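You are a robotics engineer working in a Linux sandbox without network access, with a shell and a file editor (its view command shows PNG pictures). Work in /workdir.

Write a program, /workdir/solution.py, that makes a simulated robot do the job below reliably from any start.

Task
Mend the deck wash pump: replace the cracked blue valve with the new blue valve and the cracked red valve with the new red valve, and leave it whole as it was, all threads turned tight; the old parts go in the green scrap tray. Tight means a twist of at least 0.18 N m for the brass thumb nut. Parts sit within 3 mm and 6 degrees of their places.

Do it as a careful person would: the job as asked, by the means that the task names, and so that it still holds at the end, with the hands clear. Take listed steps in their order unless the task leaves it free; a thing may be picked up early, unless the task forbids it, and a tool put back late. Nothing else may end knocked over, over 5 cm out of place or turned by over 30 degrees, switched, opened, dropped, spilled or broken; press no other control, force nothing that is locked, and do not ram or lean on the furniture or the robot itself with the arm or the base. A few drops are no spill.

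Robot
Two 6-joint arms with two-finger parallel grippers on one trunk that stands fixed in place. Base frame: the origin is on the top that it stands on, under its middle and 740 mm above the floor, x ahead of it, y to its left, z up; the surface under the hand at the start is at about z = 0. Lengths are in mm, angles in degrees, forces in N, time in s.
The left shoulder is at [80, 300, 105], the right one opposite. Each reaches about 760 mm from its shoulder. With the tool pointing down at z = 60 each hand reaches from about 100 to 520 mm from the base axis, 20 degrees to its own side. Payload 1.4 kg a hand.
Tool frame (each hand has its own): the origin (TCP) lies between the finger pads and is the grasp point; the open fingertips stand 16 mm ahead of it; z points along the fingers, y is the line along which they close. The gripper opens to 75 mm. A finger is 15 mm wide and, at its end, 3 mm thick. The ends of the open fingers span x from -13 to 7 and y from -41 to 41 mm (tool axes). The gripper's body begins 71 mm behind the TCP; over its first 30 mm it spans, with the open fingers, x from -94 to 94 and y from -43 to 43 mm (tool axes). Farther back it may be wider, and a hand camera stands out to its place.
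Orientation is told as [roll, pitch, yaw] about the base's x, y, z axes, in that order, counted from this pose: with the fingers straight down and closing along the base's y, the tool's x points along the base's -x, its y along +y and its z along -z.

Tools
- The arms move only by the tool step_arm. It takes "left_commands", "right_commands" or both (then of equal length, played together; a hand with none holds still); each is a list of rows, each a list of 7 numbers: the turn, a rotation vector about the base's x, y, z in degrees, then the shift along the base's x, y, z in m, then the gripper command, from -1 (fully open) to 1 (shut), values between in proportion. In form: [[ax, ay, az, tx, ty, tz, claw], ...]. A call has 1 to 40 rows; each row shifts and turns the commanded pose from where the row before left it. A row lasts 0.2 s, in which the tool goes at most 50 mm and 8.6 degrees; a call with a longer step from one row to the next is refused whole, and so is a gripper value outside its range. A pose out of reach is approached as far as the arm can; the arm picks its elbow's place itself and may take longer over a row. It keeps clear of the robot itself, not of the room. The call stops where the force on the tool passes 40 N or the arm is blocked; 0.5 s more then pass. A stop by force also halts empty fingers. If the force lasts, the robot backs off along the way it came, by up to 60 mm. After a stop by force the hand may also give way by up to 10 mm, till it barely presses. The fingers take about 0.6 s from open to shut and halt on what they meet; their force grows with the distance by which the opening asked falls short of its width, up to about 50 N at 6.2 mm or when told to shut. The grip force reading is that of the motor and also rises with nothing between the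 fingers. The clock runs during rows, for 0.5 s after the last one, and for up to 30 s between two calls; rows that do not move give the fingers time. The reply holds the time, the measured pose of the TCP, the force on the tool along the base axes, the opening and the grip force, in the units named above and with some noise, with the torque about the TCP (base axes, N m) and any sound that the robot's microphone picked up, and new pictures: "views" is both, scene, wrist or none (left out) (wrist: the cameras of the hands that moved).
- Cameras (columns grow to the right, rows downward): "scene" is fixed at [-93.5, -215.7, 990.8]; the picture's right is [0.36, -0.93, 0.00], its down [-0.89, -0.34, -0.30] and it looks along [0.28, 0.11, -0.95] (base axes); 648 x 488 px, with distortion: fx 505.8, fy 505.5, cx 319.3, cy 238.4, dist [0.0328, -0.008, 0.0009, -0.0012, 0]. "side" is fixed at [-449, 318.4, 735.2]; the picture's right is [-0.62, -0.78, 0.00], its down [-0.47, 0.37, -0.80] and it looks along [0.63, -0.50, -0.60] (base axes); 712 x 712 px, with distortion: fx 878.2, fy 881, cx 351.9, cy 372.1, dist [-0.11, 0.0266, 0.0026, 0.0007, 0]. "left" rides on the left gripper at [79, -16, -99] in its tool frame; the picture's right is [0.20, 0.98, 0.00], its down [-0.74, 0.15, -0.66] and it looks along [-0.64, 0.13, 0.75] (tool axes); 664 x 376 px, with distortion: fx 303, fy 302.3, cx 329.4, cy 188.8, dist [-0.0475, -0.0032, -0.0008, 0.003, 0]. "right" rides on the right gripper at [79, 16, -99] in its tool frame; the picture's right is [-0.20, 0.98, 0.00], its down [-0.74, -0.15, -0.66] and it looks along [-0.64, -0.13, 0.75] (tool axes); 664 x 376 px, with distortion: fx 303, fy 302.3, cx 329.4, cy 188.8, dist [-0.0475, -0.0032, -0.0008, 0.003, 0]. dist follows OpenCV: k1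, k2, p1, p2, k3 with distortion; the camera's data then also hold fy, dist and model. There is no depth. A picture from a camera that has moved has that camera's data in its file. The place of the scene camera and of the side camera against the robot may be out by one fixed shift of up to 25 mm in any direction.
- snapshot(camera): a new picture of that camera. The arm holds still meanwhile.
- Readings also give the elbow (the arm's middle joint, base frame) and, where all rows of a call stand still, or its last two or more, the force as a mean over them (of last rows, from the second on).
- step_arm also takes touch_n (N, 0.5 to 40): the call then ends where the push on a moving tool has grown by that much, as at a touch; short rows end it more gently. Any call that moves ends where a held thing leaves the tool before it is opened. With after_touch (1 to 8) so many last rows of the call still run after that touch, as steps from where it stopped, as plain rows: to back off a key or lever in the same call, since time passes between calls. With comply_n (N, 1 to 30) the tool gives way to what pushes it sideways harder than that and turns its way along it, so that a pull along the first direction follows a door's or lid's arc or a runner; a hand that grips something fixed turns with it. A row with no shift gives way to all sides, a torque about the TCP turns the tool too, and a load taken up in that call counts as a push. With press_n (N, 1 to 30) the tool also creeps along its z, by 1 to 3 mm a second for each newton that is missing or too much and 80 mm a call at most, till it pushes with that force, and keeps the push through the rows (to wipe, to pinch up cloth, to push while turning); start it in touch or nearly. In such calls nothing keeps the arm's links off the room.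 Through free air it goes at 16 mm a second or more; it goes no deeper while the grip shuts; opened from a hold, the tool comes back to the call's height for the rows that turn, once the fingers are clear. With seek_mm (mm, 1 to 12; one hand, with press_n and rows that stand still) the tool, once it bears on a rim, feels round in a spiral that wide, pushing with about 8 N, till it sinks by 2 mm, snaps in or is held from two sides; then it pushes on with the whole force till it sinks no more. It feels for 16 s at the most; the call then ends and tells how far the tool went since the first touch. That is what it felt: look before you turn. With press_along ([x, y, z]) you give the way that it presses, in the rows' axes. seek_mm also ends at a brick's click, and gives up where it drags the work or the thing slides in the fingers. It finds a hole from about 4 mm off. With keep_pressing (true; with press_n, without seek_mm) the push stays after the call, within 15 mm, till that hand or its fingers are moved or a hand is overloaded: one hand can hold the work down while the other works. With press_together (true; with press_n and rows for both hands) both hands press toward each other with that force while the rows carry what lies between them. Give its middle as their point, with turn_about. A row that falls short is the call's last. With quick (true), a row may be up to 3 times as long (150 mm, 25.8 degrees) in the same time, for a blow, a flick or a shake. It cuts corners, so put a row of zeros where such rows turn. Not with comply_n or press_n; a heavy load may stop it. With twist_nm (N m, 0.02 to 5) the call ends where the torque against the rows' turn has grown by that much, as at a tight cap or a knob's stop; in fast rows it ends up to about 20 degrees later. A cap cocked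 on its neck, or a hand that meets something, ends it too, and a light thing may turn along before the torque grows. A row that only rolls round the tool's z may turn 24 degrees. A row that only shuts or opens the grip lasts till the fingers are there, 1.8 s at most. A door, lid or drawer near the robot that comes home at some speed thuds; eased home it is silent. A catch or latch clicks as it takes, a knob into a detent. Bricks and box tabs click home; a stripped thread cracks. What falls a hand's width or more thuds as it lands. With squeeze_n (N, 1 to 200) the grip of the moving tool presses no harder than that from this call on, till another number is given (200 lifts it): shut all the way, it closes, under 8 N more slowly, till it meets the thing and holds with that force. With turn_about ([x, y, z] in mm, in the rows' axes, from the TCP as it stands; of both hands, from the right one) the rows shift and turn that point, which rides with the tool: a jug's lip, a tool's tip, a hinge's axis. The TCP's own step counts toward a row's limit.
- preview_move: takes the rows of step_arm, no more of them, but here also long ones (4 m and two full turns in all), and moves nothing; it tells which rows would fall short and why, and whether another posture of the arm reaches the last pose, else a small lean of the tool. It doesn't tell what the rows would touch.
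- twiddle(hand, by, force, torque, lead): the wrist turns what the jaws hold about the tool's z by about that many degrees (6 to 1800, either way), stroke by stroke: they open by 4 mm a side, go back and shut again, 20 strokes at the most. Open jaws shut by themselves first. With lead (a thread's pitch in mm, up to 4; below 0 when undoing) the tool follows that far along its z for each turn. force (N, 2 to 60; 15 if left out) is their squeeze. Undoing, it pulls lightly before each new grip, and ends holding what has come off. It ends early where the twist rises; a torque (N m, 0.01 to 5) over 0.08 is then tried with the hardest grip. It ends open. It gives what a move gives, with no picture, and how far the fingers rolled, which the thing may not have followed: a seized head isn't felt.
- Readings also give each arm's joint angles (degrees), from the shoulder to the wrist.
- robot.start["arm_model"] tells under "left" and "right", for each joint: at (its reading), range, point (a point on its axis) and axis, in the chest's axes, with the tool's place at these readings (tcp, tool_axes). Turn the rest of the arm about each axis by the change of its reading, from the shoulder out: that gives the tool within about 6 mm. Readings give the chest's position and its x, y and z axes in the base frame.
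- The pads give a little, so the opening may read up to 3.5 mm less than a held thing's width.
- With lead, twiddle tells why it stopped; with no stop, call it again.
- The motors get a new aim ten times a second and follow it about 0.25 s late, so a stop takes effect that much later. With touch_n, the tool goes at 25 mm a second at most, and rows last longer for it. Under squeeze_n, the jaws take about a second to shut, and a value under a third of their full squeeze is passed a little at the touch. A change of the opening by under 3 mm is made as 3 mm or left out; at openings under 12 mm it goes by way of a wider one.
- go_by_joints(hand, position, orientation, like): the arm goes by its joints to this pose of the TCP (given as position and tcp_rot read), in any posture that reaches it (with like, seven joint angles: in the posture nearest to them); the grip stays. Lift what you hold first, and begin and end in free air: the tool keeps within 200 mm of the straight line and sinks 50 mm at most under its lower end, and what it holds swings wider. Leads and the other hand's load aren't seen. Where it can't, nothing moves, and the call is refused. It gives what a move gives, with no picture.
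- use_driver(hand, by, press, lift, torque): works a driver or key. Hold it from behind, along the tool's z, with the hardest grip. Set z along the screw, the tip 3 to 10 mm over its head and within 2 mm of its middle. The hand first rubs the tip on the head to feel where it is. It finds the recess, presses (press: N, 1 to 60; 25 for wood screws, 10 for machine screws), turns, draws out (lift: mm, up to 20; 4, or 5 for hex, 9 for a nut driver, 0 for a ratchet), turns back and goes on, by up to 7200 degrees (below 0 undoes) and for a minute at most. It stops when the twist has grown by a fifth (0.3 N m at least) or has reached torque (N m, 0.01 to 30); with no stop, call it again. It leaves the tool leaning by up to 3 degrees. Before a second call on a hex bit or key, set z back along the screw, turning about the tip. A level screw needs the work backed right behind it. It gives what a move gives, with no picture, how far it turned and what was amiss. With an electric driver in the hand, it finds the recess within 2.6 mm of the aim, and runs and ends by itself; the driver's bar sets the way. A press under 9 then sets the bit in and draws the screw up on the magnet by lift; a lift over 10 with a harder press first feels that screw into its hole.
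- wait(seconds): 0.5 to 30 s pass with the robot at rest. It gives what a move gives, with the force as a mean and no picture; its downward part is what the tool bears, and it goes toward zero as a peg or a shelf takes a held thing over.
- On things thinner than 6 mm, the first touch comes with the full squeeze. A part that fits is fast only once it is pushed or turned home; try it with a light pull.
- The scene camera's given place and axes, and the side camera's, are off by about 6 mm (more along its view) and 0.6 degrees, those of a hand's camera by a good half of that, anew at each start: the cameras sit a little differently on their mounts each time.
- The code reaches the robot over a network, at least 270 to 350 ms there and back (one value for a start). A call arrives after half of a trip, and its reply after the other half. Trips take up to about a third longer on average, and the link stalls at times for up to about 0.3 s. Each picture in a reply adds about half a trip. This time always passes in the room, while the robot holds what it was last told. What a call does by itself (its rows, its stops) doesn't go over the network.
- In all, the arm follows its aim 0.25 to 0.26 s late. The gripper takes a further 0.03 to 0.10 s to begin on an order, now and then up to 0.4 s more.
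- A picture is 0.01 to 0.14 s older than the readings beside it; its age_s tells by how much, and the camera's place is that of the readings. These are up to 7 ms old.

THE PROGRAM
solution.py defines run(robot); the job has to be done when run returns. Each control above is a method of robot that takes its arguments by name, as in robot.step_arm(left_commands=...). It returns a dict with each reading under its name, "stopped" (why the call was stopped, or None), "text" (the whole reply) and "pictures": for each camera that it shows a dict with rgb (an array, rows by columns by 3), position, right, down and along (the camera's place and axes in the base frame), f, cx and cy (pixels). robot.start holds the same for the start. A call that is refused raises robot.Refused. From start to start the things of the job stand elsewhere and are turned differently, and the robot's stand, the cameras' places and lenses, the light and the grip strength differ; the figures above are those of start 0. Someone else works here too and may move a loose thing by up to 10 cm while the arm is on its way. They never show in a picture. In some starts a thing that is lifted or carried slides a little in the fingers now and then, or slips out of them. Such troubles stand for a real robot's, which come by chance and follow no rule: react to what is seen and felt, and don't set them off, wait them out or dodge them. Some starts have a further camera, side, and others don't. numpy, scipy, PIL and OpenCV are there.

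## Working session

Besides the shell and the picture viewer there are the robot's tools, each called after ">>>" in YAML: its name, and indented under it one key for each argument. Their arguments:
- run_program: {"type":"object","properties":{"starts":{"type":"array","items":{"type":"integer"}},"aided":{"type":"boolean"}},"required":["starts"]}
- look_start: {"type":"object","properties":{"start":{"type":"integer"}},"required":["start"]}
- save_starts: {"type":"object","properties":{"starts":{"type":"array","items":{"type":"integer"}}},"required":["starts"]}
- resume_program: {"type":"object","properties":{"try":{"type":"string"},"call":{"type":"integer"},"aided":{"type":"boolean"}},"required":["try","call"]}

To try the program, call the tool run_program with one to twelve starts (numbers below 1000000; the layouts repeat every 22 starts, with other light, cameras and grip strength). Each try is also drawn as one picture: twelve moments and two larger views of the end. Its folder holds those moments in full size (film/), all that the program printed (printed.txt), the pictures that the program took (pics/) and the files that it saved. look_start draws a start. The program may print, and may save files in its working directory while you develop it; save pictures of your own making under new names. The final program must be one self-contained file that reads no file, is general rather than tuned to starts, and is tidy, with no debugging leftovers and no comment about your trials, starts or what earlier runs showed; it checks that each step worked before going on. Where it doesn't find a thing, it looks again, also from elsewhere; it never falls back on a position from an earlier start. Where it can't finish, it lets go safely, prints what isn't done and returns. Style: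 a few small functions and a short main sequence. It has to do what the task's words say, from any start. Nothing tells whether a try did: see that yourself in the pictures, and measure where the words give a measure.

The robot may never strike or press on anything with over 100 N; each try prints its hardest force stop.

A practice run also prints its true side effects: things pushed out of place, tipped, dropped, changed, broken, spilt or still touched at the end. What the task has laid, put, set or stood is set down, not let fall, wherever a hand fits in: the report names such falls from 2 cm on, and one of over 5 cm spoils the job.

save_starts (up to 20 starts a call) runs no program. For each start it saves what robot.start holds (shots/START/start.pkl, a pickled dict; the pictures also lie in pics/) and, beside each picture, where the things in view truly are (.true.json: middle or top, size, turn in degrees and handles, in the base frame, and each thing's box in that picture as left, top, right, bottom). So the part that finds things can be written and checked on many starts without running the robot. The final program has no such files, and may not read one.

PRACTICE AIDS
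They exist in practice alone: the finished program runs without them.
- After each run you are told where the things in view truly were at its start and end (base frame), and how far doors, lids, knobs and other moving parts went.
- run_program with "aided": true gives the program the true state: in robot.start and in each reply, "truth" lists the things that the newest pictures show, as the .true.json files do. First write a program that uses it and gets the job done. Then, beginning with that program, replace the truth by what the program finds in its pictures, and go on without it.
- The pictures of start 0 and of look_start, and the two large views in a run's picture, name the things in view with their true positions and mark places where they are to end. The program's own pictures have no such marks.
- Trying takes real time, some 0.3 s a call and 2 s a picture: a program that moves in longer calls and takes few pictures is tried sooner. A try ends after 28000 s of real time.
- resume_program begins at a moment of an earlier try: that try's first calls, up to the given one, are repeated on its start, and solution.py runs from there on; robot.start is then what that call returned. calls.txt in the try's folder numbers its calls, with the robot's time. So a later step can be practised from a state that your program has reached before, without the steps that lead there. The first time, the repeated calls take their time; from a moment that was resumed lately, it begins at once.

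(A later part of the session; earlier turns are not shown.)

```bash
cd /workdir; cat dev/f_arm.py
```

```text
# ---------------------------------------------------------------- moving

class Trouble(Exception):
    """A step of the job that went wrong."""


class OutOfReach(Trouble):
    """A step that the other arm may be better placed for."""


def pointing_down(position, yaw):
    """The tool upright at this place, with its camera looking toward the yaw."""
    return shift(*position) @ turn(z=yaw) @ TOOL_DOWN


def crowding(gaps):
    return 6 * np.exp(-np.maximum(gaps, -8) / 8).sum(-1)


def likeness(pose, poses):
    """How alike (0 to 1) the poses are turned."""
    return np.exp(-norm(to_twist(inv(pose) @ poses)[:, :3], axis=1) / 20)


class Arm:
    """One arm, moved and read in true poses."""

    TUCKED = np.array([0.0, -22, 105, 84, 90, 0])
    LIFTS = np.array([0, 15, 30, 40, 52, 75, 105, 135])

    def __init__(self, bench, side):
        self.bench, self.side, self.joints = bench, side, bench.calibration.joints[side]
        self.opening, self.goal = OPEN, self.told

    def reading(self, name):
        return self.bench.reply[f"{self.side}_{name}"]

    @property
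    def angles(self):
        return np.array(self.reading("joint angles"))[self.joints.used]

    @property
    def told(self):
        rotation = Rotation.from_euler("xyz", self.reading("tcp_rot"), degrees=True).as_matrix()
        return pose_of(self.reading("position"), rotation) @ TOOL_DOWN

    @property
    def errors(self):
        return self.bench.calibration.errors(self.side)

    @property
    def pose(self):
        return self.joints.correction(self.angles, self.errors) @ self.told

    @property
    def load(self):
        return next((thing for thing in self.bench.things if thing.carrier is self), None)

    @property
    def other(self):
        return next(arm for arm in self.bench.arms if arm is not self)

    def bearing(self, place):
        return heading(place[:2] - self.joints.foot[:2])

    def solve(self, poses):
        return self.joints.solve(poses, self.errors)

    def eased(self, pose, slack=1.0):
        """The pose, with the fingers swung outward about their tips as little as the wrist's range needs."""
        frame, leans = shift(*apply(pose, (0, 0, 8))) @ turn(z=self.bearing(pose[:, 3])), np.arange(0, 31, 6)
        wrist = self.solve([frame @ turn(y=-lean) @ inv(frame) @ pose for lean in leans])[:, 3]
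        lean = np.interp(slack - self.joints.range[3, 1], -wrist, leans)
        return frame @ turn(y=-lean) @ inv(frame) @ pose

    def rows(self, postures, step=25.0, turning=8.0):
        """Rows that lead on from the last goal through these joint readings."""
        if self.joints.slack(postures).min() < -4:
            raise Trouble(f"the {self.side} arm does not reach that far")
        rows = []
        for goal in self.joints.forward(postures):
            rotation, way = to_twist(goal @ inv(self.goal))[:3], goal[:3, 3] - self.goal[:3, 3]
            count = int(max(norm(way) / step, norm(rotation) / turning) + 1)
            rows += [[*map(float, rotation / count), *map(float, way / count / 1000), self.claw]] * count
            self.goal = goal
        return rows

    @property
    def claw(self):
        return 1 - 2 * self.opening / OPEN

    def still(self, count=1):
        return [[0.0] * 6 + [self.claw]] * count

    def send(self, rows, **options):
        """Play the rows; whether they ended at a touch or a twist that the options ask for."""
        if max(norm(row[:3]) for row in rows) > 8.5:
            options["quick"] = True
        for first in range(0, len(rows), 40):
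            reply = self.bench.call("step_arm", **{f"{self.side}_commands": rows[first:first + 40]}, **options)
            stopped = reply["stopped"] or ""
            if stopped or "out of reach" in reply["text"]:
                self.goal = self.told
            if stopped:
                break
        mishap = "body" in stopped or stopped and "asked" not in stopped and "seek_mm" not in options
        if mishap:
            self.bench.call("wait", seconds=1)
        if self.load and self.reading("grip_width") < self.load.grip.width - 7:
            raise Trouble(f"the {self.load.lose()} has left the fingers")
        if mishap:
            raise Trouble(stopped)
        return bool(stopped)

    def move(self, *poses, step=25.0, **options):
        return self.send(self.rows(self.solve(poses), step) + self.still(), **options)

    def rebase(self, share=1.0):
        """In free air, let the next rows also take up this share of what the soft joints have left over."""
        self.goal = self.goal @ from_twist(to_twist(inv(self.goal) @ self.told) * share)

    def settle(self, pose, within=0.9, step=12.0):
        """Go to the pose through free air, as closely as the joints' friction lets."""
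        for _ in range(3):
            self.move(pose, step=step, touch_n=10)
            miss = to_twist(inv(pose) @ self.pose)
            miss = norm(miss[3:]) + norm(miss[:3]) * 0.5
            self.rebase(1 if miss > 2.5 else 0.6)
            if miss < within:
                return
            if norm(self.reading("ft_force")) > 12:
                break
        if miss > 7:
            raise Trouble(f"the {self.side} hand is held up on its way")

    def lower(self, pose, touch=6):
        """Go down to the pose, but stop at a touch; whether there was one."""
        way = np.linspace(0, (self.pose - pose)[2, 3], 4, endpoint=False)[::-1]
        return self.move(*[shift(z=height) @ pose for height in way], step=2.5, touch_n=touch)

    def rise(self, height):
        """Go straight up or, where that is barred, back along the fingers, as far as the joints let."""
        top = self.pose[2, 3] + height
        for way, least in ((UP, 0), (self.pose[:3, 2] / min(self.pose[2, 2], -0.5), 12)):
            height = top - self.pose[2, 3]
            steps = np.linspace(0, height, int(abs(height) / 25) + 2)[1:]
            postures = self.solve([self.eased(shift(*way * step) @ self.pose) for step in steps])
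            postures = postures[np.logical_and.accumulate(self.joints.slack(postures) > 0)]
            if height > least and len(postures):
                self.goal = self.told
                self.send(self.rows(postures, 10) + self.still())
                self.rebase()

    def back_off(self):
        """After a mishap, open the fingers unless they carry something, and get clear."""
        with contextlib.suppress(Trouble):
            if not self.load:
                self.grip(max(self.opening, 42))
            self.rise(min(40, 180 - self.pose[2, 3]))

    def grip(self, opening, **options):
        self.opening = opening
        self.send(self.still(), **options)
        return self.reading("grip_width")

    def limbs(self, postures):
        """The foot, shoulder, upper arm, forearm and hand, each as two ends and a radius."""
        foot, links = self.joints.foot, self.joints.links(postures)
        shoulder, elbow, wrist, hand = (links[k][:, None, :3] @ np.r_[self.joints.points[k], 1] for k in (1, 2, 3, 4))
        return [(foot, foot + 90 * UP, 52), (shoulder, shoulder + UP, 38), (shoulder, elbow, 19), (elbow, wrist, 52),
                (hand, self.joints.forward(postures)[:, None, :3, 3], 102)]

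    def gaps(self, postures, opening=None, target=None):
        """How near the arm comes to each obstacle in each posture; its load counts, unless it is the target.

        The robot keeps clear of itself by its readings, so those gaps are also reckoned without the calibration."""
        if len(postures) > 200:
            return np.vstack([self.gaps(part, opening, target) for part in np.array_split(postures, len(postures) // 150 + 1)])
        skin = [hand_skin(round(opening or self.reading("grip_width")))]
        if self.load not in (None, target):
            skin.append(apply(self.load.local, self.load.shape.skin))
        points, told = (np.vstack(skin) @ poses[:, :3, :3].transpose(0, 2, 1) + poses[:, None, :3, 3]
                        for poses in (self.joints.bent(postures, self.errors), self.joints.forward(postures)))
        *limbs, (elbow, wrist, _), (hand, _, _) = self.limbs(postures)
        forearm = np.hstack([elbow + (wrist - elbow) * np.linspace(0, 1, 9)[:, None], hand])
        gaps = [points[..., 2].min(-1), WALL_Y - np.maximum(points[..., 1].max(-1), forearm[..., 1].max(-1) + 40)]
        for shape, pose in self.bench.scenery(target, self.load):
            gaps += list(np.minimum(shape.gaps(apply(inv(pose), points)), shape.gaps(apply(inv(pose), forearm), 45)))
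        gaps += [segment_distance(told, *ends).min(-1) - radius for *ends, radius in limbs + self.other.limbs(self.other.angles[None])]
        gaps += [segment_distance(forearm, *POLE_AXIS).min(-1) - 75, *STAND.gaps(points), *STAND.gaps(told, -2)]
        return np.array(gaps).T

    def previewed(self, postures):
        """Whether the robot itself finds all these postures in reach, one after the other."""
        goal, rows = self.goal, self.rows(postures, 999, 999)
        self.goal = goal
        return "fall short" not in self.bench.call("preview_move", **{f"{self.side}_commands": rows})["text"]

    def has_room(self, goal, target):
        """Whether the hand can come down to the goal at the target."""
        postures = self.solve([shift(z=lift) @ goal for lift in (20, 10, 0)])
        return self.joints.slack(postures).min() > 0 and self.gaps(postures, None, target)[:, 1:].min() > -2 and self.previewed(postures)

    def route(self, goal, then=()):
        """Postures on a clear way to the goal, straight or by way of tucked ones; None if there is none."""
        if self.joints.slack(goal) < 0:
            return None
        start, ways = self.angles, []
        first, last = (np.r_[end[0], self.TUCKED[1:5], end[5]] for end in (start, goal))
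        square = [np.r_[end[0], self.TUCKED[1:]] for end in (start, goal)]
        for vias in ([], [first], [last], [first, last], square, [first, *square, last]):
            stations = [start, *vias, goal]
            way = np.vstack([start] + [np.linspace(a, b, int(norm((b - a) * (1, 1.3, 1.3, 1, 1, 0.4)) / 7) + 2)[1:]
                                       for a, b in zip(stations, stations[1:])])
            gaps = self.gaps(way)
            if np.all(gaps.min(0) > np.minimum(gaps[[0, -1]].min(0) - 1, 7)):
                ways.append((len(way) / 8 + crowding(gaps.min(0)), way[1:]))
        for _, way in sorted(ways, key=lambda w: w[0])[:2]:
            if self.previewed(np.vstack([way[::-1][::len(way) // 25 + 1][::-1], *then])):
                return way
        return None

    def travel(self, posture, then=()):
        """Go to the posture on a clear way, if there is one and the postures to follow are in reach too."""
        way = self.route(posture, then)
        if way is not None:
            self.send(self.rows(way, 25 if self.load else 35) + self.still())
            self.rebase()
        return way is not None

    def tuck(self, outward=0):
        """Draw the hand in, high over the table and swung by so many degrees away from the other arm, if there is room."""
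        posture = self.TUCKED + outward * np.array([self.joints.sense * np.sign(self.joints.foot[1]), 0.33, -0.3, 0, 0, 0])
        if self.gaps(posture[None]).min() < 0:
            posture = self.TUCKED
        if np.abs(self.angles - posture).max() > 5:
            self.travel(posture)

    def draw_back(self):
        """Leave the first posture sideways and with the fingers shut, since something may stand close beside them."""
        self.grip(0)
        self.move(shift(y=self.joints.foot[1] / 10) @ self.pose)
        self.tuck(8)
        self.grip(OPEN)

    def rate(self, goals, least, opening, target):
        """For each goal, how awkward it is to come down to it from at least so high, and the postures of that way."""
        lines = self.solve([shift(z=lift) @ goal for goal in goals for lift in self.LIFTS]).reshape(len(goals), -1, 6)
        slack = np.minimum.accumulate(self.joints.slack(lines), 1)
        free = slack > (1 if self.load else 2.5)
        gaps = self.gaps(np.vstack([self.angles, lines[free]]), opening, target)
        room = np.full((*free.shape, gaps.shape[1]), -1.0)
        room[free] = gaps[1:]
        room[..., 0] += 4 * free
        room = np.minimum.accumulate(room, 1)
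        costs = crowding(room) + 2 * crowding(room[..., -2 * len(STAND.corners):])
        costs += 16 / np.maximum(slack, 2.5) ** 1.5 + (135 - self.LIFTS) / 60 + np.abs(lines[:, :1, 5]) / 80
        costs[(room.min(-1) < 0) | (self.LIFTS < least)] = np.inf
        return costs.min(1), [line[level::-1] for line, level in zip(lines, costs.argmin(1))]

    def approach(self, goals, costs, least, opening, target):
        """Go to above the best of the goals that is in reach; its index and the height above it."""
        costs, lines = np.array(costs, float), {}
        for _ in range(80):
            while costs.argmin() not in lines:
                fresh = [k for k in np.argsort(costs, kind="stable") if k not in lines][:72]
                awkward, found = self.rate(goals[fresh], least, opening, target)
                costs[fresh] += awkward
                lines.update(zip(fresh, found))
            index = costs.argmin()
            if costs[index] == np.inf:
                break
            if self.travel(lines[index][0], lines[index][1:]):
                return index, self.LIFTS[len(lines[index]) - 1]
            costs += 3 * likeness(goals[index], goals)
            costs[index] = np.inf
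        raise OutOfReach(f"the {self.side} hand finds no way in for the {target.name}")
```

```bash
cd /workdir; cat dev/c_view.py dev/d_find.py
```

```text
# ---------------------------------------------------------------- pictures

class View:
    """An undistorted picture with its camera's pose and the things known to stand in the way."""

    def __init__(self, picture):
        self.lens = np.array([[picture["f"], 0, picture["cx"]],
                              [0, picture.get("fy", picture["f"]), picture["cy"]], [0, 0, 1]], float)
        self.size = picture["rgb"].shape[1::-1]
        maps = cv2.initUndistortRectifyMap(self.lens, np.array(picture.get("dist", np.zeros(5)), float), None,
                                           self.lens, self.size, cv2.CV_32FC1)
        self.rgb = cv2.remap(np.ascontiguousarray(picture["rgb"]), *maps, cv2.INTER_CUBIC, borderMode=cv2.BORDER_REPLICATE)
        self.smooth = cv2.GaussianBlur(self.rgb.astype(np.float32), (0, 0), 0.6)
        self.hues = -np.diff(np.log(cv2.GaussianBlur(self.smooth, (0, 0), 0.6) + 6), axis=2)
        axes = Rotation.from_matrix(np.c_[picture["right"], picture["down"], picture["along"]]).as_matrix()
        self.told = self.camera = pose_of(picture["position"], axes)
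        self.blockers = []

    def project(self, points):
        local = apply(inv(self.camera), points)
        return (local / np.maximum(local[..., 2:], 1e-3)) @ self.lens[:2].T

    def at_height(self, pixels, z):
        rays = np.c_[pixels, np.ones(len(pixels))] @ (self.camera[:3, :3] @ inv(self.lens)).T
        return self.camera[:3, 3] + rays * (z - self.camera[2, 3]) / np.minimum(rays[:, 2:], -1e-3)

    @functools.lru_cache(8)
    def mask(self, colour):
        """Where the picture has this colour."""
        warm, yellow = self.hues.transpose(2, 0, 1)
        return {"glare": (self.smooth.min(2) > 140) & (yellow < 0.12) | (self.smooth[..., :2].min(2) > 240),
                "red": (warm > 0.48) & (yellow < 0.1 + 0.4 * warm) & (yellow > -0.2),
                "blue": (warm < -0.12) & (yellow < -0.22) & (warm + yellow < -0.45),
                "green": (warm < -0.07) & (yellow > 0.03) & (self.smooth[..., 1] > 30),
                "grey": (np.abs(warm + yellow) < 0.27) | (self.smooth.max(2) < 80),
                "brass": (warm > -0.1) & (warm < 0.5) & (yellow > 0.62)}[colour]

    def table_mask(self, places):
        """Where the picture has the colour of the wood that prevails at these places."""
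        hues = self.sample(self.hues, places)
        warm, yellow = np.median(hues[hues[:, 1] >= np.percentile(hues[:, 1], 55)], 0)
        return (np.abs(self.hues[..., 0] - warm) < 0.14) & (np.abs(self.hues[..., 1] - 1.15 * yellow) < 0.7 * yellow)

    def sample(self, image, points):
        columns, rows = np.round(self.project(points)).astype(int).T
        return image[rows, columns]

    def blobs(self, colour, z):
        """The patches of this colour as (place at the height z, area in square mm)."""
        _, _, stats, middles = cv2.connectedComponentsWithStats(self.mask(colour).astype(np.uint8))
        kept = 1 + np.flatnonzero(stats[1:, 4] >= 5)
        places = self.at_height(middles[kept], z)
        return zip(places, stats[kept, 4] * (apply(inv(self.camera), places)[:, 2] / self.lens[0, 0]) ** 2)

    def sees(self, points, others=(), margin=-0.3, border=4):
        """Which points lie in the picture and are hidden neither by the blockers nor by the others."""
        pixels = self.project(points)
        seen = np.all((pixels > border) & (pixels < np.array(self.size) - 1 - border), 1)
        for things, grow in ((others, margin), (self.blockers, 1.2)):
            for shape, pose in things:
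                back = inv(pose)
                seen[seen] = ~shape.hides(apply(back, points[seen]), apply(back, self.camera[:3, 3]), grow)
        return seen

    def overlap(self, shape, pose, colour, others):
        """How well (0 to 1) the shape's picture and the coloured patch there agree, where both can be seen."""
        drawn = np.zeros(self.size[::-1], np.uint8)
        for corners in shape.corners:
            pixels = np.clip(self.project(apply(pose, corners)), -2000, 2000)
            cv2.fillConvexPoly(drawn, cv2.convexHull(pixels.round().astype(np.int32)), 1)
        size = np.sqrt(drawn.sum())
        rows, columns = (k[::int(size ** 2 / 600) + 1] for k in np.nonzero(cv2.dilate(drawn, np.ones((int(size / 2) + 1,) * 2))))
        seen = self.sees(self.at_height(np.c_[columns, rows], apply(pose, shape.skin)[:, 2].mean() + 3), others)
        drawn, coloured, glare = (image[rows, columns][seen] for image in (drawn > 0, self.mask(colour), self.mask("glare")))
        coloured = coloured & (drawn | (colour != "grey"))
        return (drawn & coloured).sum() / (np.maximum(coloured, drawn * (1 - 0.75 * glare)).sum() + 5)

    def contour(self, shape, pose, others):
        """The shape's visible edge points (in its own frame), their pixels, normals and weights."""
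        points, steps = shape.outline(apply(inv(pose), self.camera[:3, 3]))
        seen = self.sees(apply(pose, points), [(shape, pose), *others])
        points, steps = points[seen], steps[seen]
        pixels = self.project(apply(pose, points))
        along = self.project(apply(pose, points + steps)) - pixels
        length = norm(along, axis=1) + 1e-9
        return points, pixels, along[:, ::-1] * (1, -1) / length[:, None], np.minimum(length / 4, 1.5)

    def nearest_edges(self, pixels, normals, reach):
        """How far along each normal the likeliest edge lies, and how clear (0 to 1) it is."""
        steps = np.arange(-reach - 1.5, reach + 1.6, 0.5)
        line = pixels[:, None] + normals[:, None] * steps[:, None]
        side = normals[:, None, ::-1] * (1, -1)
        left, middle, right = (cv2.remap(self.smooth, (line + k * side).astype(np.float32), None, cv2.INTER_LINEAR,
                                         borderMode=cv2.BORDER_REPLICATE) for k in (-1, 0, 1))
        profile = (left + middle + right) / 3
        across = norm(profile[:, 2:] - profile[:, :-2], axis=2)
        along = norm(right - left, axis=2)[:, 2:-2] / 2
        before, here, after = across[:, :-2], across[:, 1:-1], across[:, 2:]
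        clear = np.maximum(here - along, 0) / (4 + 0.04 * profile[:, 2:-2].mean(2))
        clear = np.where((here >= before) & (here > after), clear ** 2 / (1 + clear ** 2), 0)
        best = np.arange(len(pixels)), np.argmax(clear * here ** 0.3 * np.exp(-(steps[2:-2] / reach) ** 2), 1)
        fraction = (before - after)[best] / np.minimum((before - 2 * here + after)[best], -1e-6) / 2
        return steps[2:-2][best[1]] + 0.5 * np.clip(fraction, -1, 1), clear[best]

    @functools.lru_cache(4)
    def direction_maps(self, slack):
        """For eight directions, how clear an edge that faces that way is within the slack of each pixel."""
        soft = cv2.GaussianBlur(self.smooth, (0, 0), 0.7)
        dx, dy = (cv2.Sobel(soft, -1, *order) / 8 for order in ((1, 0), (0, 1)))
        xx, yy, xy = (dx * dx).sum(2), (dy * dy).sum(2), (dx * dy).sum(2)
        angle, power = np.arctan2(2 * xy, xx - yy) / 2, (xx + yy) / (4 + 0.04 * soft.mean(2)) ** 2
        maps = [(power / (1 + power) * np.cos(angle - k * np.pi / 8) ** 8).astype(np.float32) for k in range(8)]
        near = [cv2.dilate(m, np.ones((2 * slack + 1,) * 2)) for m in maps]
        return [cv2.GaussianBlur(m, (0, 0), 0.4 * slack) - 0.7 * cv2.blur(m, (10 * slack + 5,) * 2) for m in near]


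class Fit:
    """A shape's pose found in a picture, the information in it, and the share and amount of edge that agrees."""

    def __init__(self, pose, information=np.zeros((6, 6)), share=0.0, amount=0.0):
        self.pose, self.information, self.share, self.amount = pose, information, share, amount

    def merit(self):
        return self.share * self.amount


def refine(view, shape, guess, covariance, others=(), reaches=(5, 3, 2, 1.5), start=None):
    """Pull the shape's edges onto the picture's, held to the guess by its covariance (a twist in its own frame)."""
    pose, prior = guess if start is None else start, inv(covariance)
    for reach in reaches:
        points, pixels, normals, length = view.contour(shape, pose, others)
        if len(points) < 8:
            return Fit(guess)
        offsets, clear = view.nearest_edges(pixels, normals, reach)
        targets = pixels + normals * offsets[:, None]
        for _ in range(3):
            relative = inv(view.camera) @ pose
            local = apply(relative, points)
            flat = local[:, :2] / local[:, 2:]
            errors = ((targets - flat * view.lens.diagonal()[:2] - view.lens[:2, 2]) * normals).sum(1)
            pull = normals * view.lens.diagonal()[:2] / local[:, 2:]
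            pull = np.c_[pull, -(pull * flat).sum(1)] @ relative[:3, :3]
            slope = np.c_[np.radians(np.cross(points, pull)), pull]
            agree = clear / (1 + (errors / (0.5 * reach)) ** 2) ** 2
            weighted = slope.T * agree * length / (0.6 * reach) ** 2
            information = weighted @ slope
            step = np.linalg.solve(information + prior, weighted @ errors - prior @ to_twist(inv(guess) @ pose))
            pose = pose @ from_twist(step)
    amount = (agree * length).sum()
    return Fit(pose, information, amount / length.sum(), amount)


def search(view, shape, guesses, covariance, radius, others=(), slack=2, tries=4, judge=Fit.merit, upright=False):
    """Slide each guess's outline over the picture by up to the radius (px), and refine the best matches.

    The covariance is about the shape's own axes or, if upright, about those of the base."""
    pad = radius + 5
    maps = [np.pad(m, pad) for m in view.direction_maps(slack)]
    found = []
    for guess in guesses:
        _, pixels, normals, length = view.contour(shape, guess, others)
        if len(pixels) < 8:
            continue
        picks = np.searchsorted(np.cumsum(length), (np.arange(120) + 0.5) / 120 * length.sum())
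        bins = np.round(np.arctan2(normals[picks, 1], normals[picks, 0]) * 8 / np.pi).astype(int) % 8
        score = sum(maps[b][v:v + 2 * radius + 1:slack, u:u + 2 * radius + 1:slack]
                    for b, (u, v) in zip(bins, np.round(pixels[picks]).astype(int) + 5))
        row, column = np.unravel_index(score.argmax(), score.shape)
        found.append((score.max(), guess, pixels.mean(0), np.array([column, row]) * slack - radius))
    fits = []
    for _, guess, middle, slide in sorted(found, key=lambda f: -f[0])[:tries]:
        axes = np.kron(np.eye(2), guess[:3, :3] if upright else np.eye(3))
        own = axes.T @ covariance @ axes
        fits.append(refine(view, shape, slid(view, guess, own, middle, slide), own, others, (2 * slack + 2, 4, 3, 2, 1.5)))
    return max(fits, key=judge, default=Fit(guesses[0]))


def slid(view, pose, covariance, middle, slide):
    """The likeliest change of the pose that moves its picture, round the middle pixel, by the slide."""
    depth = apply(inv(view.camera), pose[:3, 3])[2]
    pixels = middle + 25 * np.array([(1, 0), (-1, 0), (0, 1), (0, -1)])
    points = apply(inv(pose) @ view.camera, np.c_[pixels, np.ones(4)] @ inv(view.lens).T * depth)

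    def misfit(twist):
        moved = view.project(apply(pose @ from_twist(twist), points))
        return np.r_[(moved - pixels - slide).ravel(), np.linalg.solve(np.linalg.cholesky(covariance), twist)]

    return pose @ from_twist(least_squares(misfit, np.zeros(6), max_nfev=6).x)


def hunt(view, shape, guess, covariance, others=()):
    """The best fit when the guess may be far off, by ever narrower rounds of random guesses."""
    best, random = Fit(guess), np.random.default_rng(0)
    for scale, radius, slack, count, tries in ((1.3, 100, 4, 100, 8), (0.7, 40, 3, 30, 4), (0.4, 12, 2, 20, 3)):
        twists = random.multivariate_normal(np.zeros(6), covariance * scale ** 2, count)
        guesses = [best.pose] + [best.pose @ from_twist(twist) for twist in twists]
        best = max(best, search(view, shape, guesses, covariance, radius, others, slack, tries), key=Fit.merit)
    return best


def find_pump(view):
    """The whole pump's fit in a distant picture, tried at each likely pair of hose ports or of nuts."""
    def spots(colour, z):
        return [place for place, area in view.blobs(colour, z) if 60 < area < 1200 and norm(place[:2]) < 450]

    pairs = [(a, b, PORT_Y) for a in spots("red", PORT_Z) for b in spots("blue", PORT_Z) if abs(norm(a - b) - 2 * PORT_X) < 12]
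    nuts = spots("brass", HEAD_TOP + 12)
    pairs += [(a, b, 0) for a in nuts for b in nuts if abs(norm(a - b) - 2 * STUD_X) < 12]
    guesses = [shift(*(a + b)[:2] / 2) @ turn(z=heading(a - b) + flip) @ shift(y=-y) for a, b, y in pairs
               for flip in ((0, 180) if y else (0,))]
    guesses = [g @ turn(z=yaw) for g in guesses for yaw in (-5, 0, 5)] or [np.eye(4)]
    return search(view, WHOLE_PUMP, guesses, spread(0.3, 0.3, 5, 15, 15, 1), 12, slack=1, tries=6)




def find_leaflet(view):
    """Where the leaflet stands behind the pump: the pose with no table showing on its face, but just outside it."""
    def table_share(points):
        points = (np.array(points) @ poses[:, :3, :3].transpose(0, 2, 1) + poses[:, None, :3, 3]).reshape(-1, 3)
        seen, share = view.sees(points), np.full(len(points), 0.3)
        share[seen] = view.sample(wood, points[seen])
        return share.reshape(len(poses), -1).mean(1)

    def frame(margin):
        slope = np.array([0.57, 0, 1])
        return ([(0, y, 0) - margin * (slope if margin < 0 else np.eye(3)[0]) for y in range(-200, 201, 40)]
                + [slope * z + (0, side * (210 + margin), 0) for z in range(10, 200, 40) for side in (-1, 1)])

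    wood = cv2.blur(view.table_mask(TABLE[view.sees(TABLE) & (TABLE[:, 0] < 250)]) * 1.0, (3, 3))
    poses = np.array([shift(x, y) @ turned for turned in (turn(z=yaw) for yaw in range(-30, 31, 3))
                      for x in range(230, 470, 10) for y in range(-220, 221, 15)])
    return poses[np.argmax(table_share(frame(12) + frame(25)) - table_share(frame(-10) + frame(-25)))]
```

```bash
cd /workdir; cat dev/b_model.py; cat dev/dbg.py; cat dev/sub.py; cat dev/troubles.sh
```

```text
# ---------------------------------------------------------------- the things, each in its own frame (mm)

STUD_X, STUD_TOP, SEAT_X, SEAT_FLOOR, BODY_TOP, HEAD_TOP = 58.0, 129.0, 23.0, 90.0, 100.0, 122.0
PORT_X, PORT_Y, PORT_Z, NUT_HEIGHT, TRAY_FLOOR = 23.0, -46.0, 88.6, 15.3, 4.0
ENDS = (-STUD_X, STUD_X)
BODY_SOLIDS = [prism(73.9, 34.05, 6.2, 77, BODY_TOP), prism(69.5, 52.1, 0.3, 8.4, 8.6), cylinder(34.2, 8.6, 77),
               *[apply(shift(x, 0, PORT_Z) @ turn(x=90), cylinder(7.6, 34, 56.8)) for x in (-PORT_X, PORT_X)]]
HEAD_SOLIDS = [prism(73.85, 27.85, 6, 0, 22), cylinder(16.7, 22, 40, bevel=1.5)]
CLOSED_SOLIDS = BODY_SOLIDS + [solid + (0, 0, BODY_TOP) for solid in HEAD_SOLIDS]

NUT = Shape([cylinder(13.55, 6, NUT_HEIGHT), cylinder(7.5, 0, 6)], rings=[(0, 0, NUT_HEIGHT, 3.46), (0, 0, 0, 3.46)])
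VALVE = Shape([cylinder(11.8, 1.8, 11.5, bevel=1), hexagon(7.2, 11.5, 24.2)], rings=[(0, 0, 11.5, 10.9)])
HEAD = Shape(HEAD_SOLIDS, rings=[(x, 0, 22, 3.46) for x in ENDS])
TRAY = Shape([prism(55, 44.7, 5.5, 0, 25)])
TRAY_WALLS = Shape([], plain=[box(xs, ys, (0, 25)) for s in (-1, 1)
                              for xs, ys in (((-55, 55), (40 * s, 45 * s)), ((50 * s, 55 * s), (-45, 45)))])
LEAFLET = Shape([[(x, y, z) for x, z in ((0, 0), (149, 262), (193, 0)) for y in (-210, 210)]])
OPEN_PUMP = Shape(BODY_SOLIDS + [cylinder(2.8, BODY_TOP, STUD_TOP) + (x, 0, 0) for x in ENDS],
                  rings=[(x, 0, BODY_TOP, 13.26) for x in (-SEAT_X, SEAT_X)])
CLOSED_PUMP = Shape(CLOSED_SOLIDS)
WHOLE_PUMP = Shape(CLOSED_SOLIDS + [NUT.corners[0] + (x, 0, HEAD_TOP) for x in ENDS],
                   rings=[(x, 0, HEAD_TOP + NUT_HEIGHT, 3.46) for x in ENDS])

# ---------------------------------------------------------------- the robot's own shape

OPEN, FINGER_END = 75.0, 16.0
# A finger's cross sections in the tool frame: z, near x, far x, inner y, outer y.
FINGER = [(14.4, 6.2, -4.7, 0, 2.7), (0, 6.3, -17.7, 0, 5.3), (-12.5, 6.5, -29, 0.8, 7.4), (-48, 6.5, -61, 3, 22)]
POLE_AXIS = np.array([(0.0, 0, 105), (-190, 0, 700)])
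POLE = Shape([], plain=[cylinder(48, 0, 42), cylinder(30, 42, 105), np.vstack([cylinder(18, 0, 0) + end for end in POLE_AXIS])])
STAND = Shape([], plain=POLE.corners + [prism(46, 115, 46, 0, 61) + (61, y, 0) for y in (-300, 300)])
WALL_Y = 440
TABLE = np.array([(x, y, 0.0) for x in range(-150, 480, 10) for y in range(-520, WALL_Y, 10)])


@functools.lru_cache(None)
def fingers(opening):
    """The gripper at this opening, in the tool frame."""
    solids, plain = [], [box((-94, 10), (-52, 52), (-80, -63))]
    for side in (-1, 1):
        cuts = [[(x, side * (y + opening / 2), z) for x, y in ((near, inner), (near, outer), (far, inner), (far, inner + 1))]
                for z, near, far, inner, outer in FINGER]
        solids += [a + b for a, b in zip(cuts, cuts[1:])]
        plain.append(box((7, -90), side * (np.array([3, 24]) + opening / 2), (-48, -70)))
    return Shape(solids, plain=plain, seamless=True)


@functools.lru_cache(None)
def hand_skin(opening):
    """Points on the room that the gripper, its camera and the wrist take up, in the tool frame."""
    solids = [box((-94, 10), (-40, 40), (-100, -63)), box((72, 94), (-28, 28), (-120, -96)), cylinder(31, -250, -75) + (-44, 0, 0)]
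    for side in (-1, 1):
        cuts = [box((near, far), side * (np.array([inner, outer]) + opening / 2), [z]) for z, near, far, inner, outer in FINGER]
        solids += [*map(np.vstack, zip(cuts, cuts[1:])), box((7, -92), side * (np.array([3, 24]) + opening / 2), (-48, -75))]
    return Shape([], plain=solids).skin


import sys; sys.path.insert(0,'/workdir/dev')
import lib,pickle,os,time,traceback
np.set_printoptions(precision=2,suppress=True,linewidth=200)
LOG=open('out.txt','w',buffering=1); NCALL=[0]; NPIC=[0]; T0=time.time(); TRUTH=[None]
def log(*a): print(*a,file=LOG)
class Rec:
    def __init__(s,robot): s.r=robot; s.start=robot.start; s.Refused=robot.Refused; s.f=open('log.pkl','wb'); s.put('start',{},robot.start)
    def put(s,n,k,r): pickle.dump((n,k,r),s.f); s.f.flush()
    def __getattr__(s,n):
        def f(**k):
            r=getattr(s.r,n)(**k); s.put(n,k,r); NCALL[0]+=1
            if r.get('truth') and n=='snapshot': TRUTH[0]=r['truth']
            h=k.get('hand') or ('left' if 'left_commands' in k else 'right'); o={a:b for a,b in k.items() if 'commands' not in a and a!='hand'}
            if n=='preview_move':
                if 'short' in r['text']: log(f"  #{NCALL[0]} preview {len(k[h+'_commands'])}",r['text'][22:150])
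            elif n!='snapshot' and h+'_position' in r: log(f"  #{NCALL[0]} {n[:4]} {h[0]} {len(k.get(h+'_commands',[]))} {o or ''} t{r['time_s']} p{r[h+'_position']} F{r[h+'_ft_force']} Mz {r[h+'_wrist_torque'][2]} w{r[h+'_grip_width']}",lib.extra(r).replace('the force on the tool changed by as much as was asked; the commanded pose now lies on the row\'s line, as far along as the tool got','TOUCH')[:330])
            return r
        return f
def DEBUG(view,text,*items,thing=None,pose=None,marks=None):
    if thing is not None and TRUTH[0]:
        c=apply(pose,(0,0,thing.height/2)); t=[t for t in TRUTH[0] if thing.name in t['name'] and 'centre' in t]
        if t: t=min(t,key=lambda t:norm(t['centre']-c)); text+=f" true {t['centre']} y{t['yaw']:.0f} t{t['tilt']} err {(c-t['centre']).round(1)}"
    NPIC[0]+=1; log(f'[d{NPIC[0]:03d} #{NCALL[0]}]',text); os.makedirs('dbg',exist_ok=True); s=2
    im=cv2.resize((255*(view.rgb/255.)**.75).astype(np.uint8),None,fx=s,fy=s,interpolation=cv2.INTER_CUBIC)
    dot=lambda u,v,c,r=10: cv2.circle(im,(int(round(((u+.5)*s-.5)*16)),int(round(((v+.5)*s-.5)*16))),r,c,-1,cv2.LINE_AA,4)
    for k,(sh,po) in enumerate(items[:1]):
        for u,v in view.contour(sh,po,items[1:])[1]: dot(u,v,(0,255,0))
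    if marks:
        for (u,v),ok in zip(view.project(marks[0]),marks[1]): dot(u,v,(0,200,0) if ok else (255,0,0),30)
    cv2.imwrite(f'dbg/d{NPIC[0]:03d}.jpg',im[...,::-1],[cv2.IMWRITE_JPEG_QUALITY,85])
def keep(b,k):
    C={id(None):None,id(b.pump):'pump',id(b.tray):'tray',id(b.left):'left',id(b.right):'right'}
    pickle.dump(dict(step=k,reply={a:v for a,v in b.reply.items() if a!='pictures'},call=NCALL[0],time=b.reply['time_s'],cal=(b.calibration.values,b.calibration.covariance),model=b.reply['arm_model'],arms=[(a.opening,a.goal) for a in b.arms],bare=b.bare,
        things=[(C[id(t.carrier)],t.local,t.last,t.grip and tuple(t.grip)) for t in b.things]),open(f'state{k}.pkl','wb')); log('KEEP',k,'at call',NCALL[0],'t',b.reply['time_s'],'real',round(time.time()-T0),'cpu',round(time.process_time()))
def restore(path,robot):
    d=pickle.load(open(path,'rb')); robot.start={**d.get('reply',{}),**robot.start,'arm_model':d['model']}; b=Bench(robot); b.calibration.values,b.calibration.covariance=d['cal']; b.bare=d['bare']
    for a,(o,g) in zip(b.arms,d['arms']): a.opening,a.goal=o,g
    b.reply={**d.get('reply',{}),**b.reply}
    for t,(c,l,la,g) in zip(b.things,d['things']): t.carrier,t.local,t.last,t.grip,t.taken=c and getattr(b,c),l,la,g and Grip(*g),l
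    return b,d['step']
def dev_run(robot,state=None,last=99,steps=None):
    robot=Rec(robot); b,first=restore(state,robot) if state else (Bench(robot),0)
    try:
        for arm in b.arms*(not state): arm.draw_back()
        for k,s in list(enumerate((steps or plan)(b)))[first:last]:
            keep(b,k); log('STEP',k,s[0].__name__,s[-1].name if len(s)>2 else ''); persist(*s)
        keep(b,k+1); print('done')
    except Exception: log(traceback.format_exc()); print('FAILED step',k,traceback.format_exc()[-150:])
    if last==99:
        for arm in b.arms: withdraw(arm)
def take(arm,thing): fetch(arm,thing,arm.bench.pump.pose@thing.home)
def dropper(height,lean,side=0):
    def drop(arm,thing):
        if arm.load is not thing: take(arm,thing)
        spot=free_spots(arm,thing)[0]
        for yaw in (0,30,-30,60):
            if arm.travel(arm.solve([pointing_down(spot+height*UP,arm.bearing(spot)+yaw)@turn(y=-lean)@turn(x=side)])[0]): break
        else: raise Trouble('no drop pose')
        thing.lose(); arm.grip(60); log('DROPPED',thing.name); arm.send(arm.still(5))
    return drop
def drop_test(b):
    n,v=b.nuts[1],b.new[0]; r=b.right
    return plan(b)[:3]+[(dropper(130,35),r,n),(dropper(90,45,15),r,n),(dropper(150,20),r,n),(take,r,n),(park,r,n),(dropper(130,30),r,v),(dropper(90,45,15),r,v),(dropper(150,20),r,v),(take,r,v),(park,r,v)]
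SLIP={}; _send=Arm.send
def send(arm,rows,**o):
    t=arm.load
    if t is not None and t.name in SLIP and not o:
        way=np.cumsum([norm(r[3:6])*1000 for r in rows]); k=np.searchsorted(way,SLIP[t.name])
        if k<len(rows):
            del SLIP[t.name]; t.lose(); c=1-2*(t.grip.width+5)/OPEN; log('DROPPED',t.name,arm.pose[:3,3])
            _send(arm,rows[:k]+[r[:6]+[c] for r in rows[k:k+3]]+[[0.]*6+[c]]*3); arm.goal=arm.told; _send(arm,arm.still(2)); t.last[:3,3]=apply(arm.pose,t.taken[:3,3]); log('DROP at',arm.pose[:3,3])
            raise Trouble(f'the {t.name} has left the fingers')
        SLIP[t.name]-=way[-1]
    return _send(arm,rows,**o)
Arm.send=send
def slipping(step,d):
    armed=[d]
    def f(arm,thing):
        if armed: SLIP[thing.name]=armed.pop()
        step(arm,thing); SLIP.clear()
    f.__name__=f'{step.__name__} slip {d:.0f}'
    return f
def head_test(b):
    rng=np.random.default_rng(int(abs(b.robot.start['left_position'][0])*10)); l=b.left
    return plan(b)[:4]+[(slipping(s,rng.uniform(30,450)),l,b.head) for s in (park,mount)*3]
def sub(p,*pairs):
    p='/workdir/'+p; s=open(p).read()
    for a,b in pairs:
        assert a in s,a
        s=s.replace(a,b)
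    open(p,'w').write(s)
#!/bin/bash
for d in "$@"; do echo "$(basename $d): $(grep -E '^(TROUBLE|STEP)' $d/out.txt | awk '/^STEP/{s=$2;next}{sub(/^TROUBLE /,""); gsub(/the /,""); k=s":"substr($0,1,50); if(k==p){printf "+"}else{printf " |%s",k}; p=k}')"; done
```

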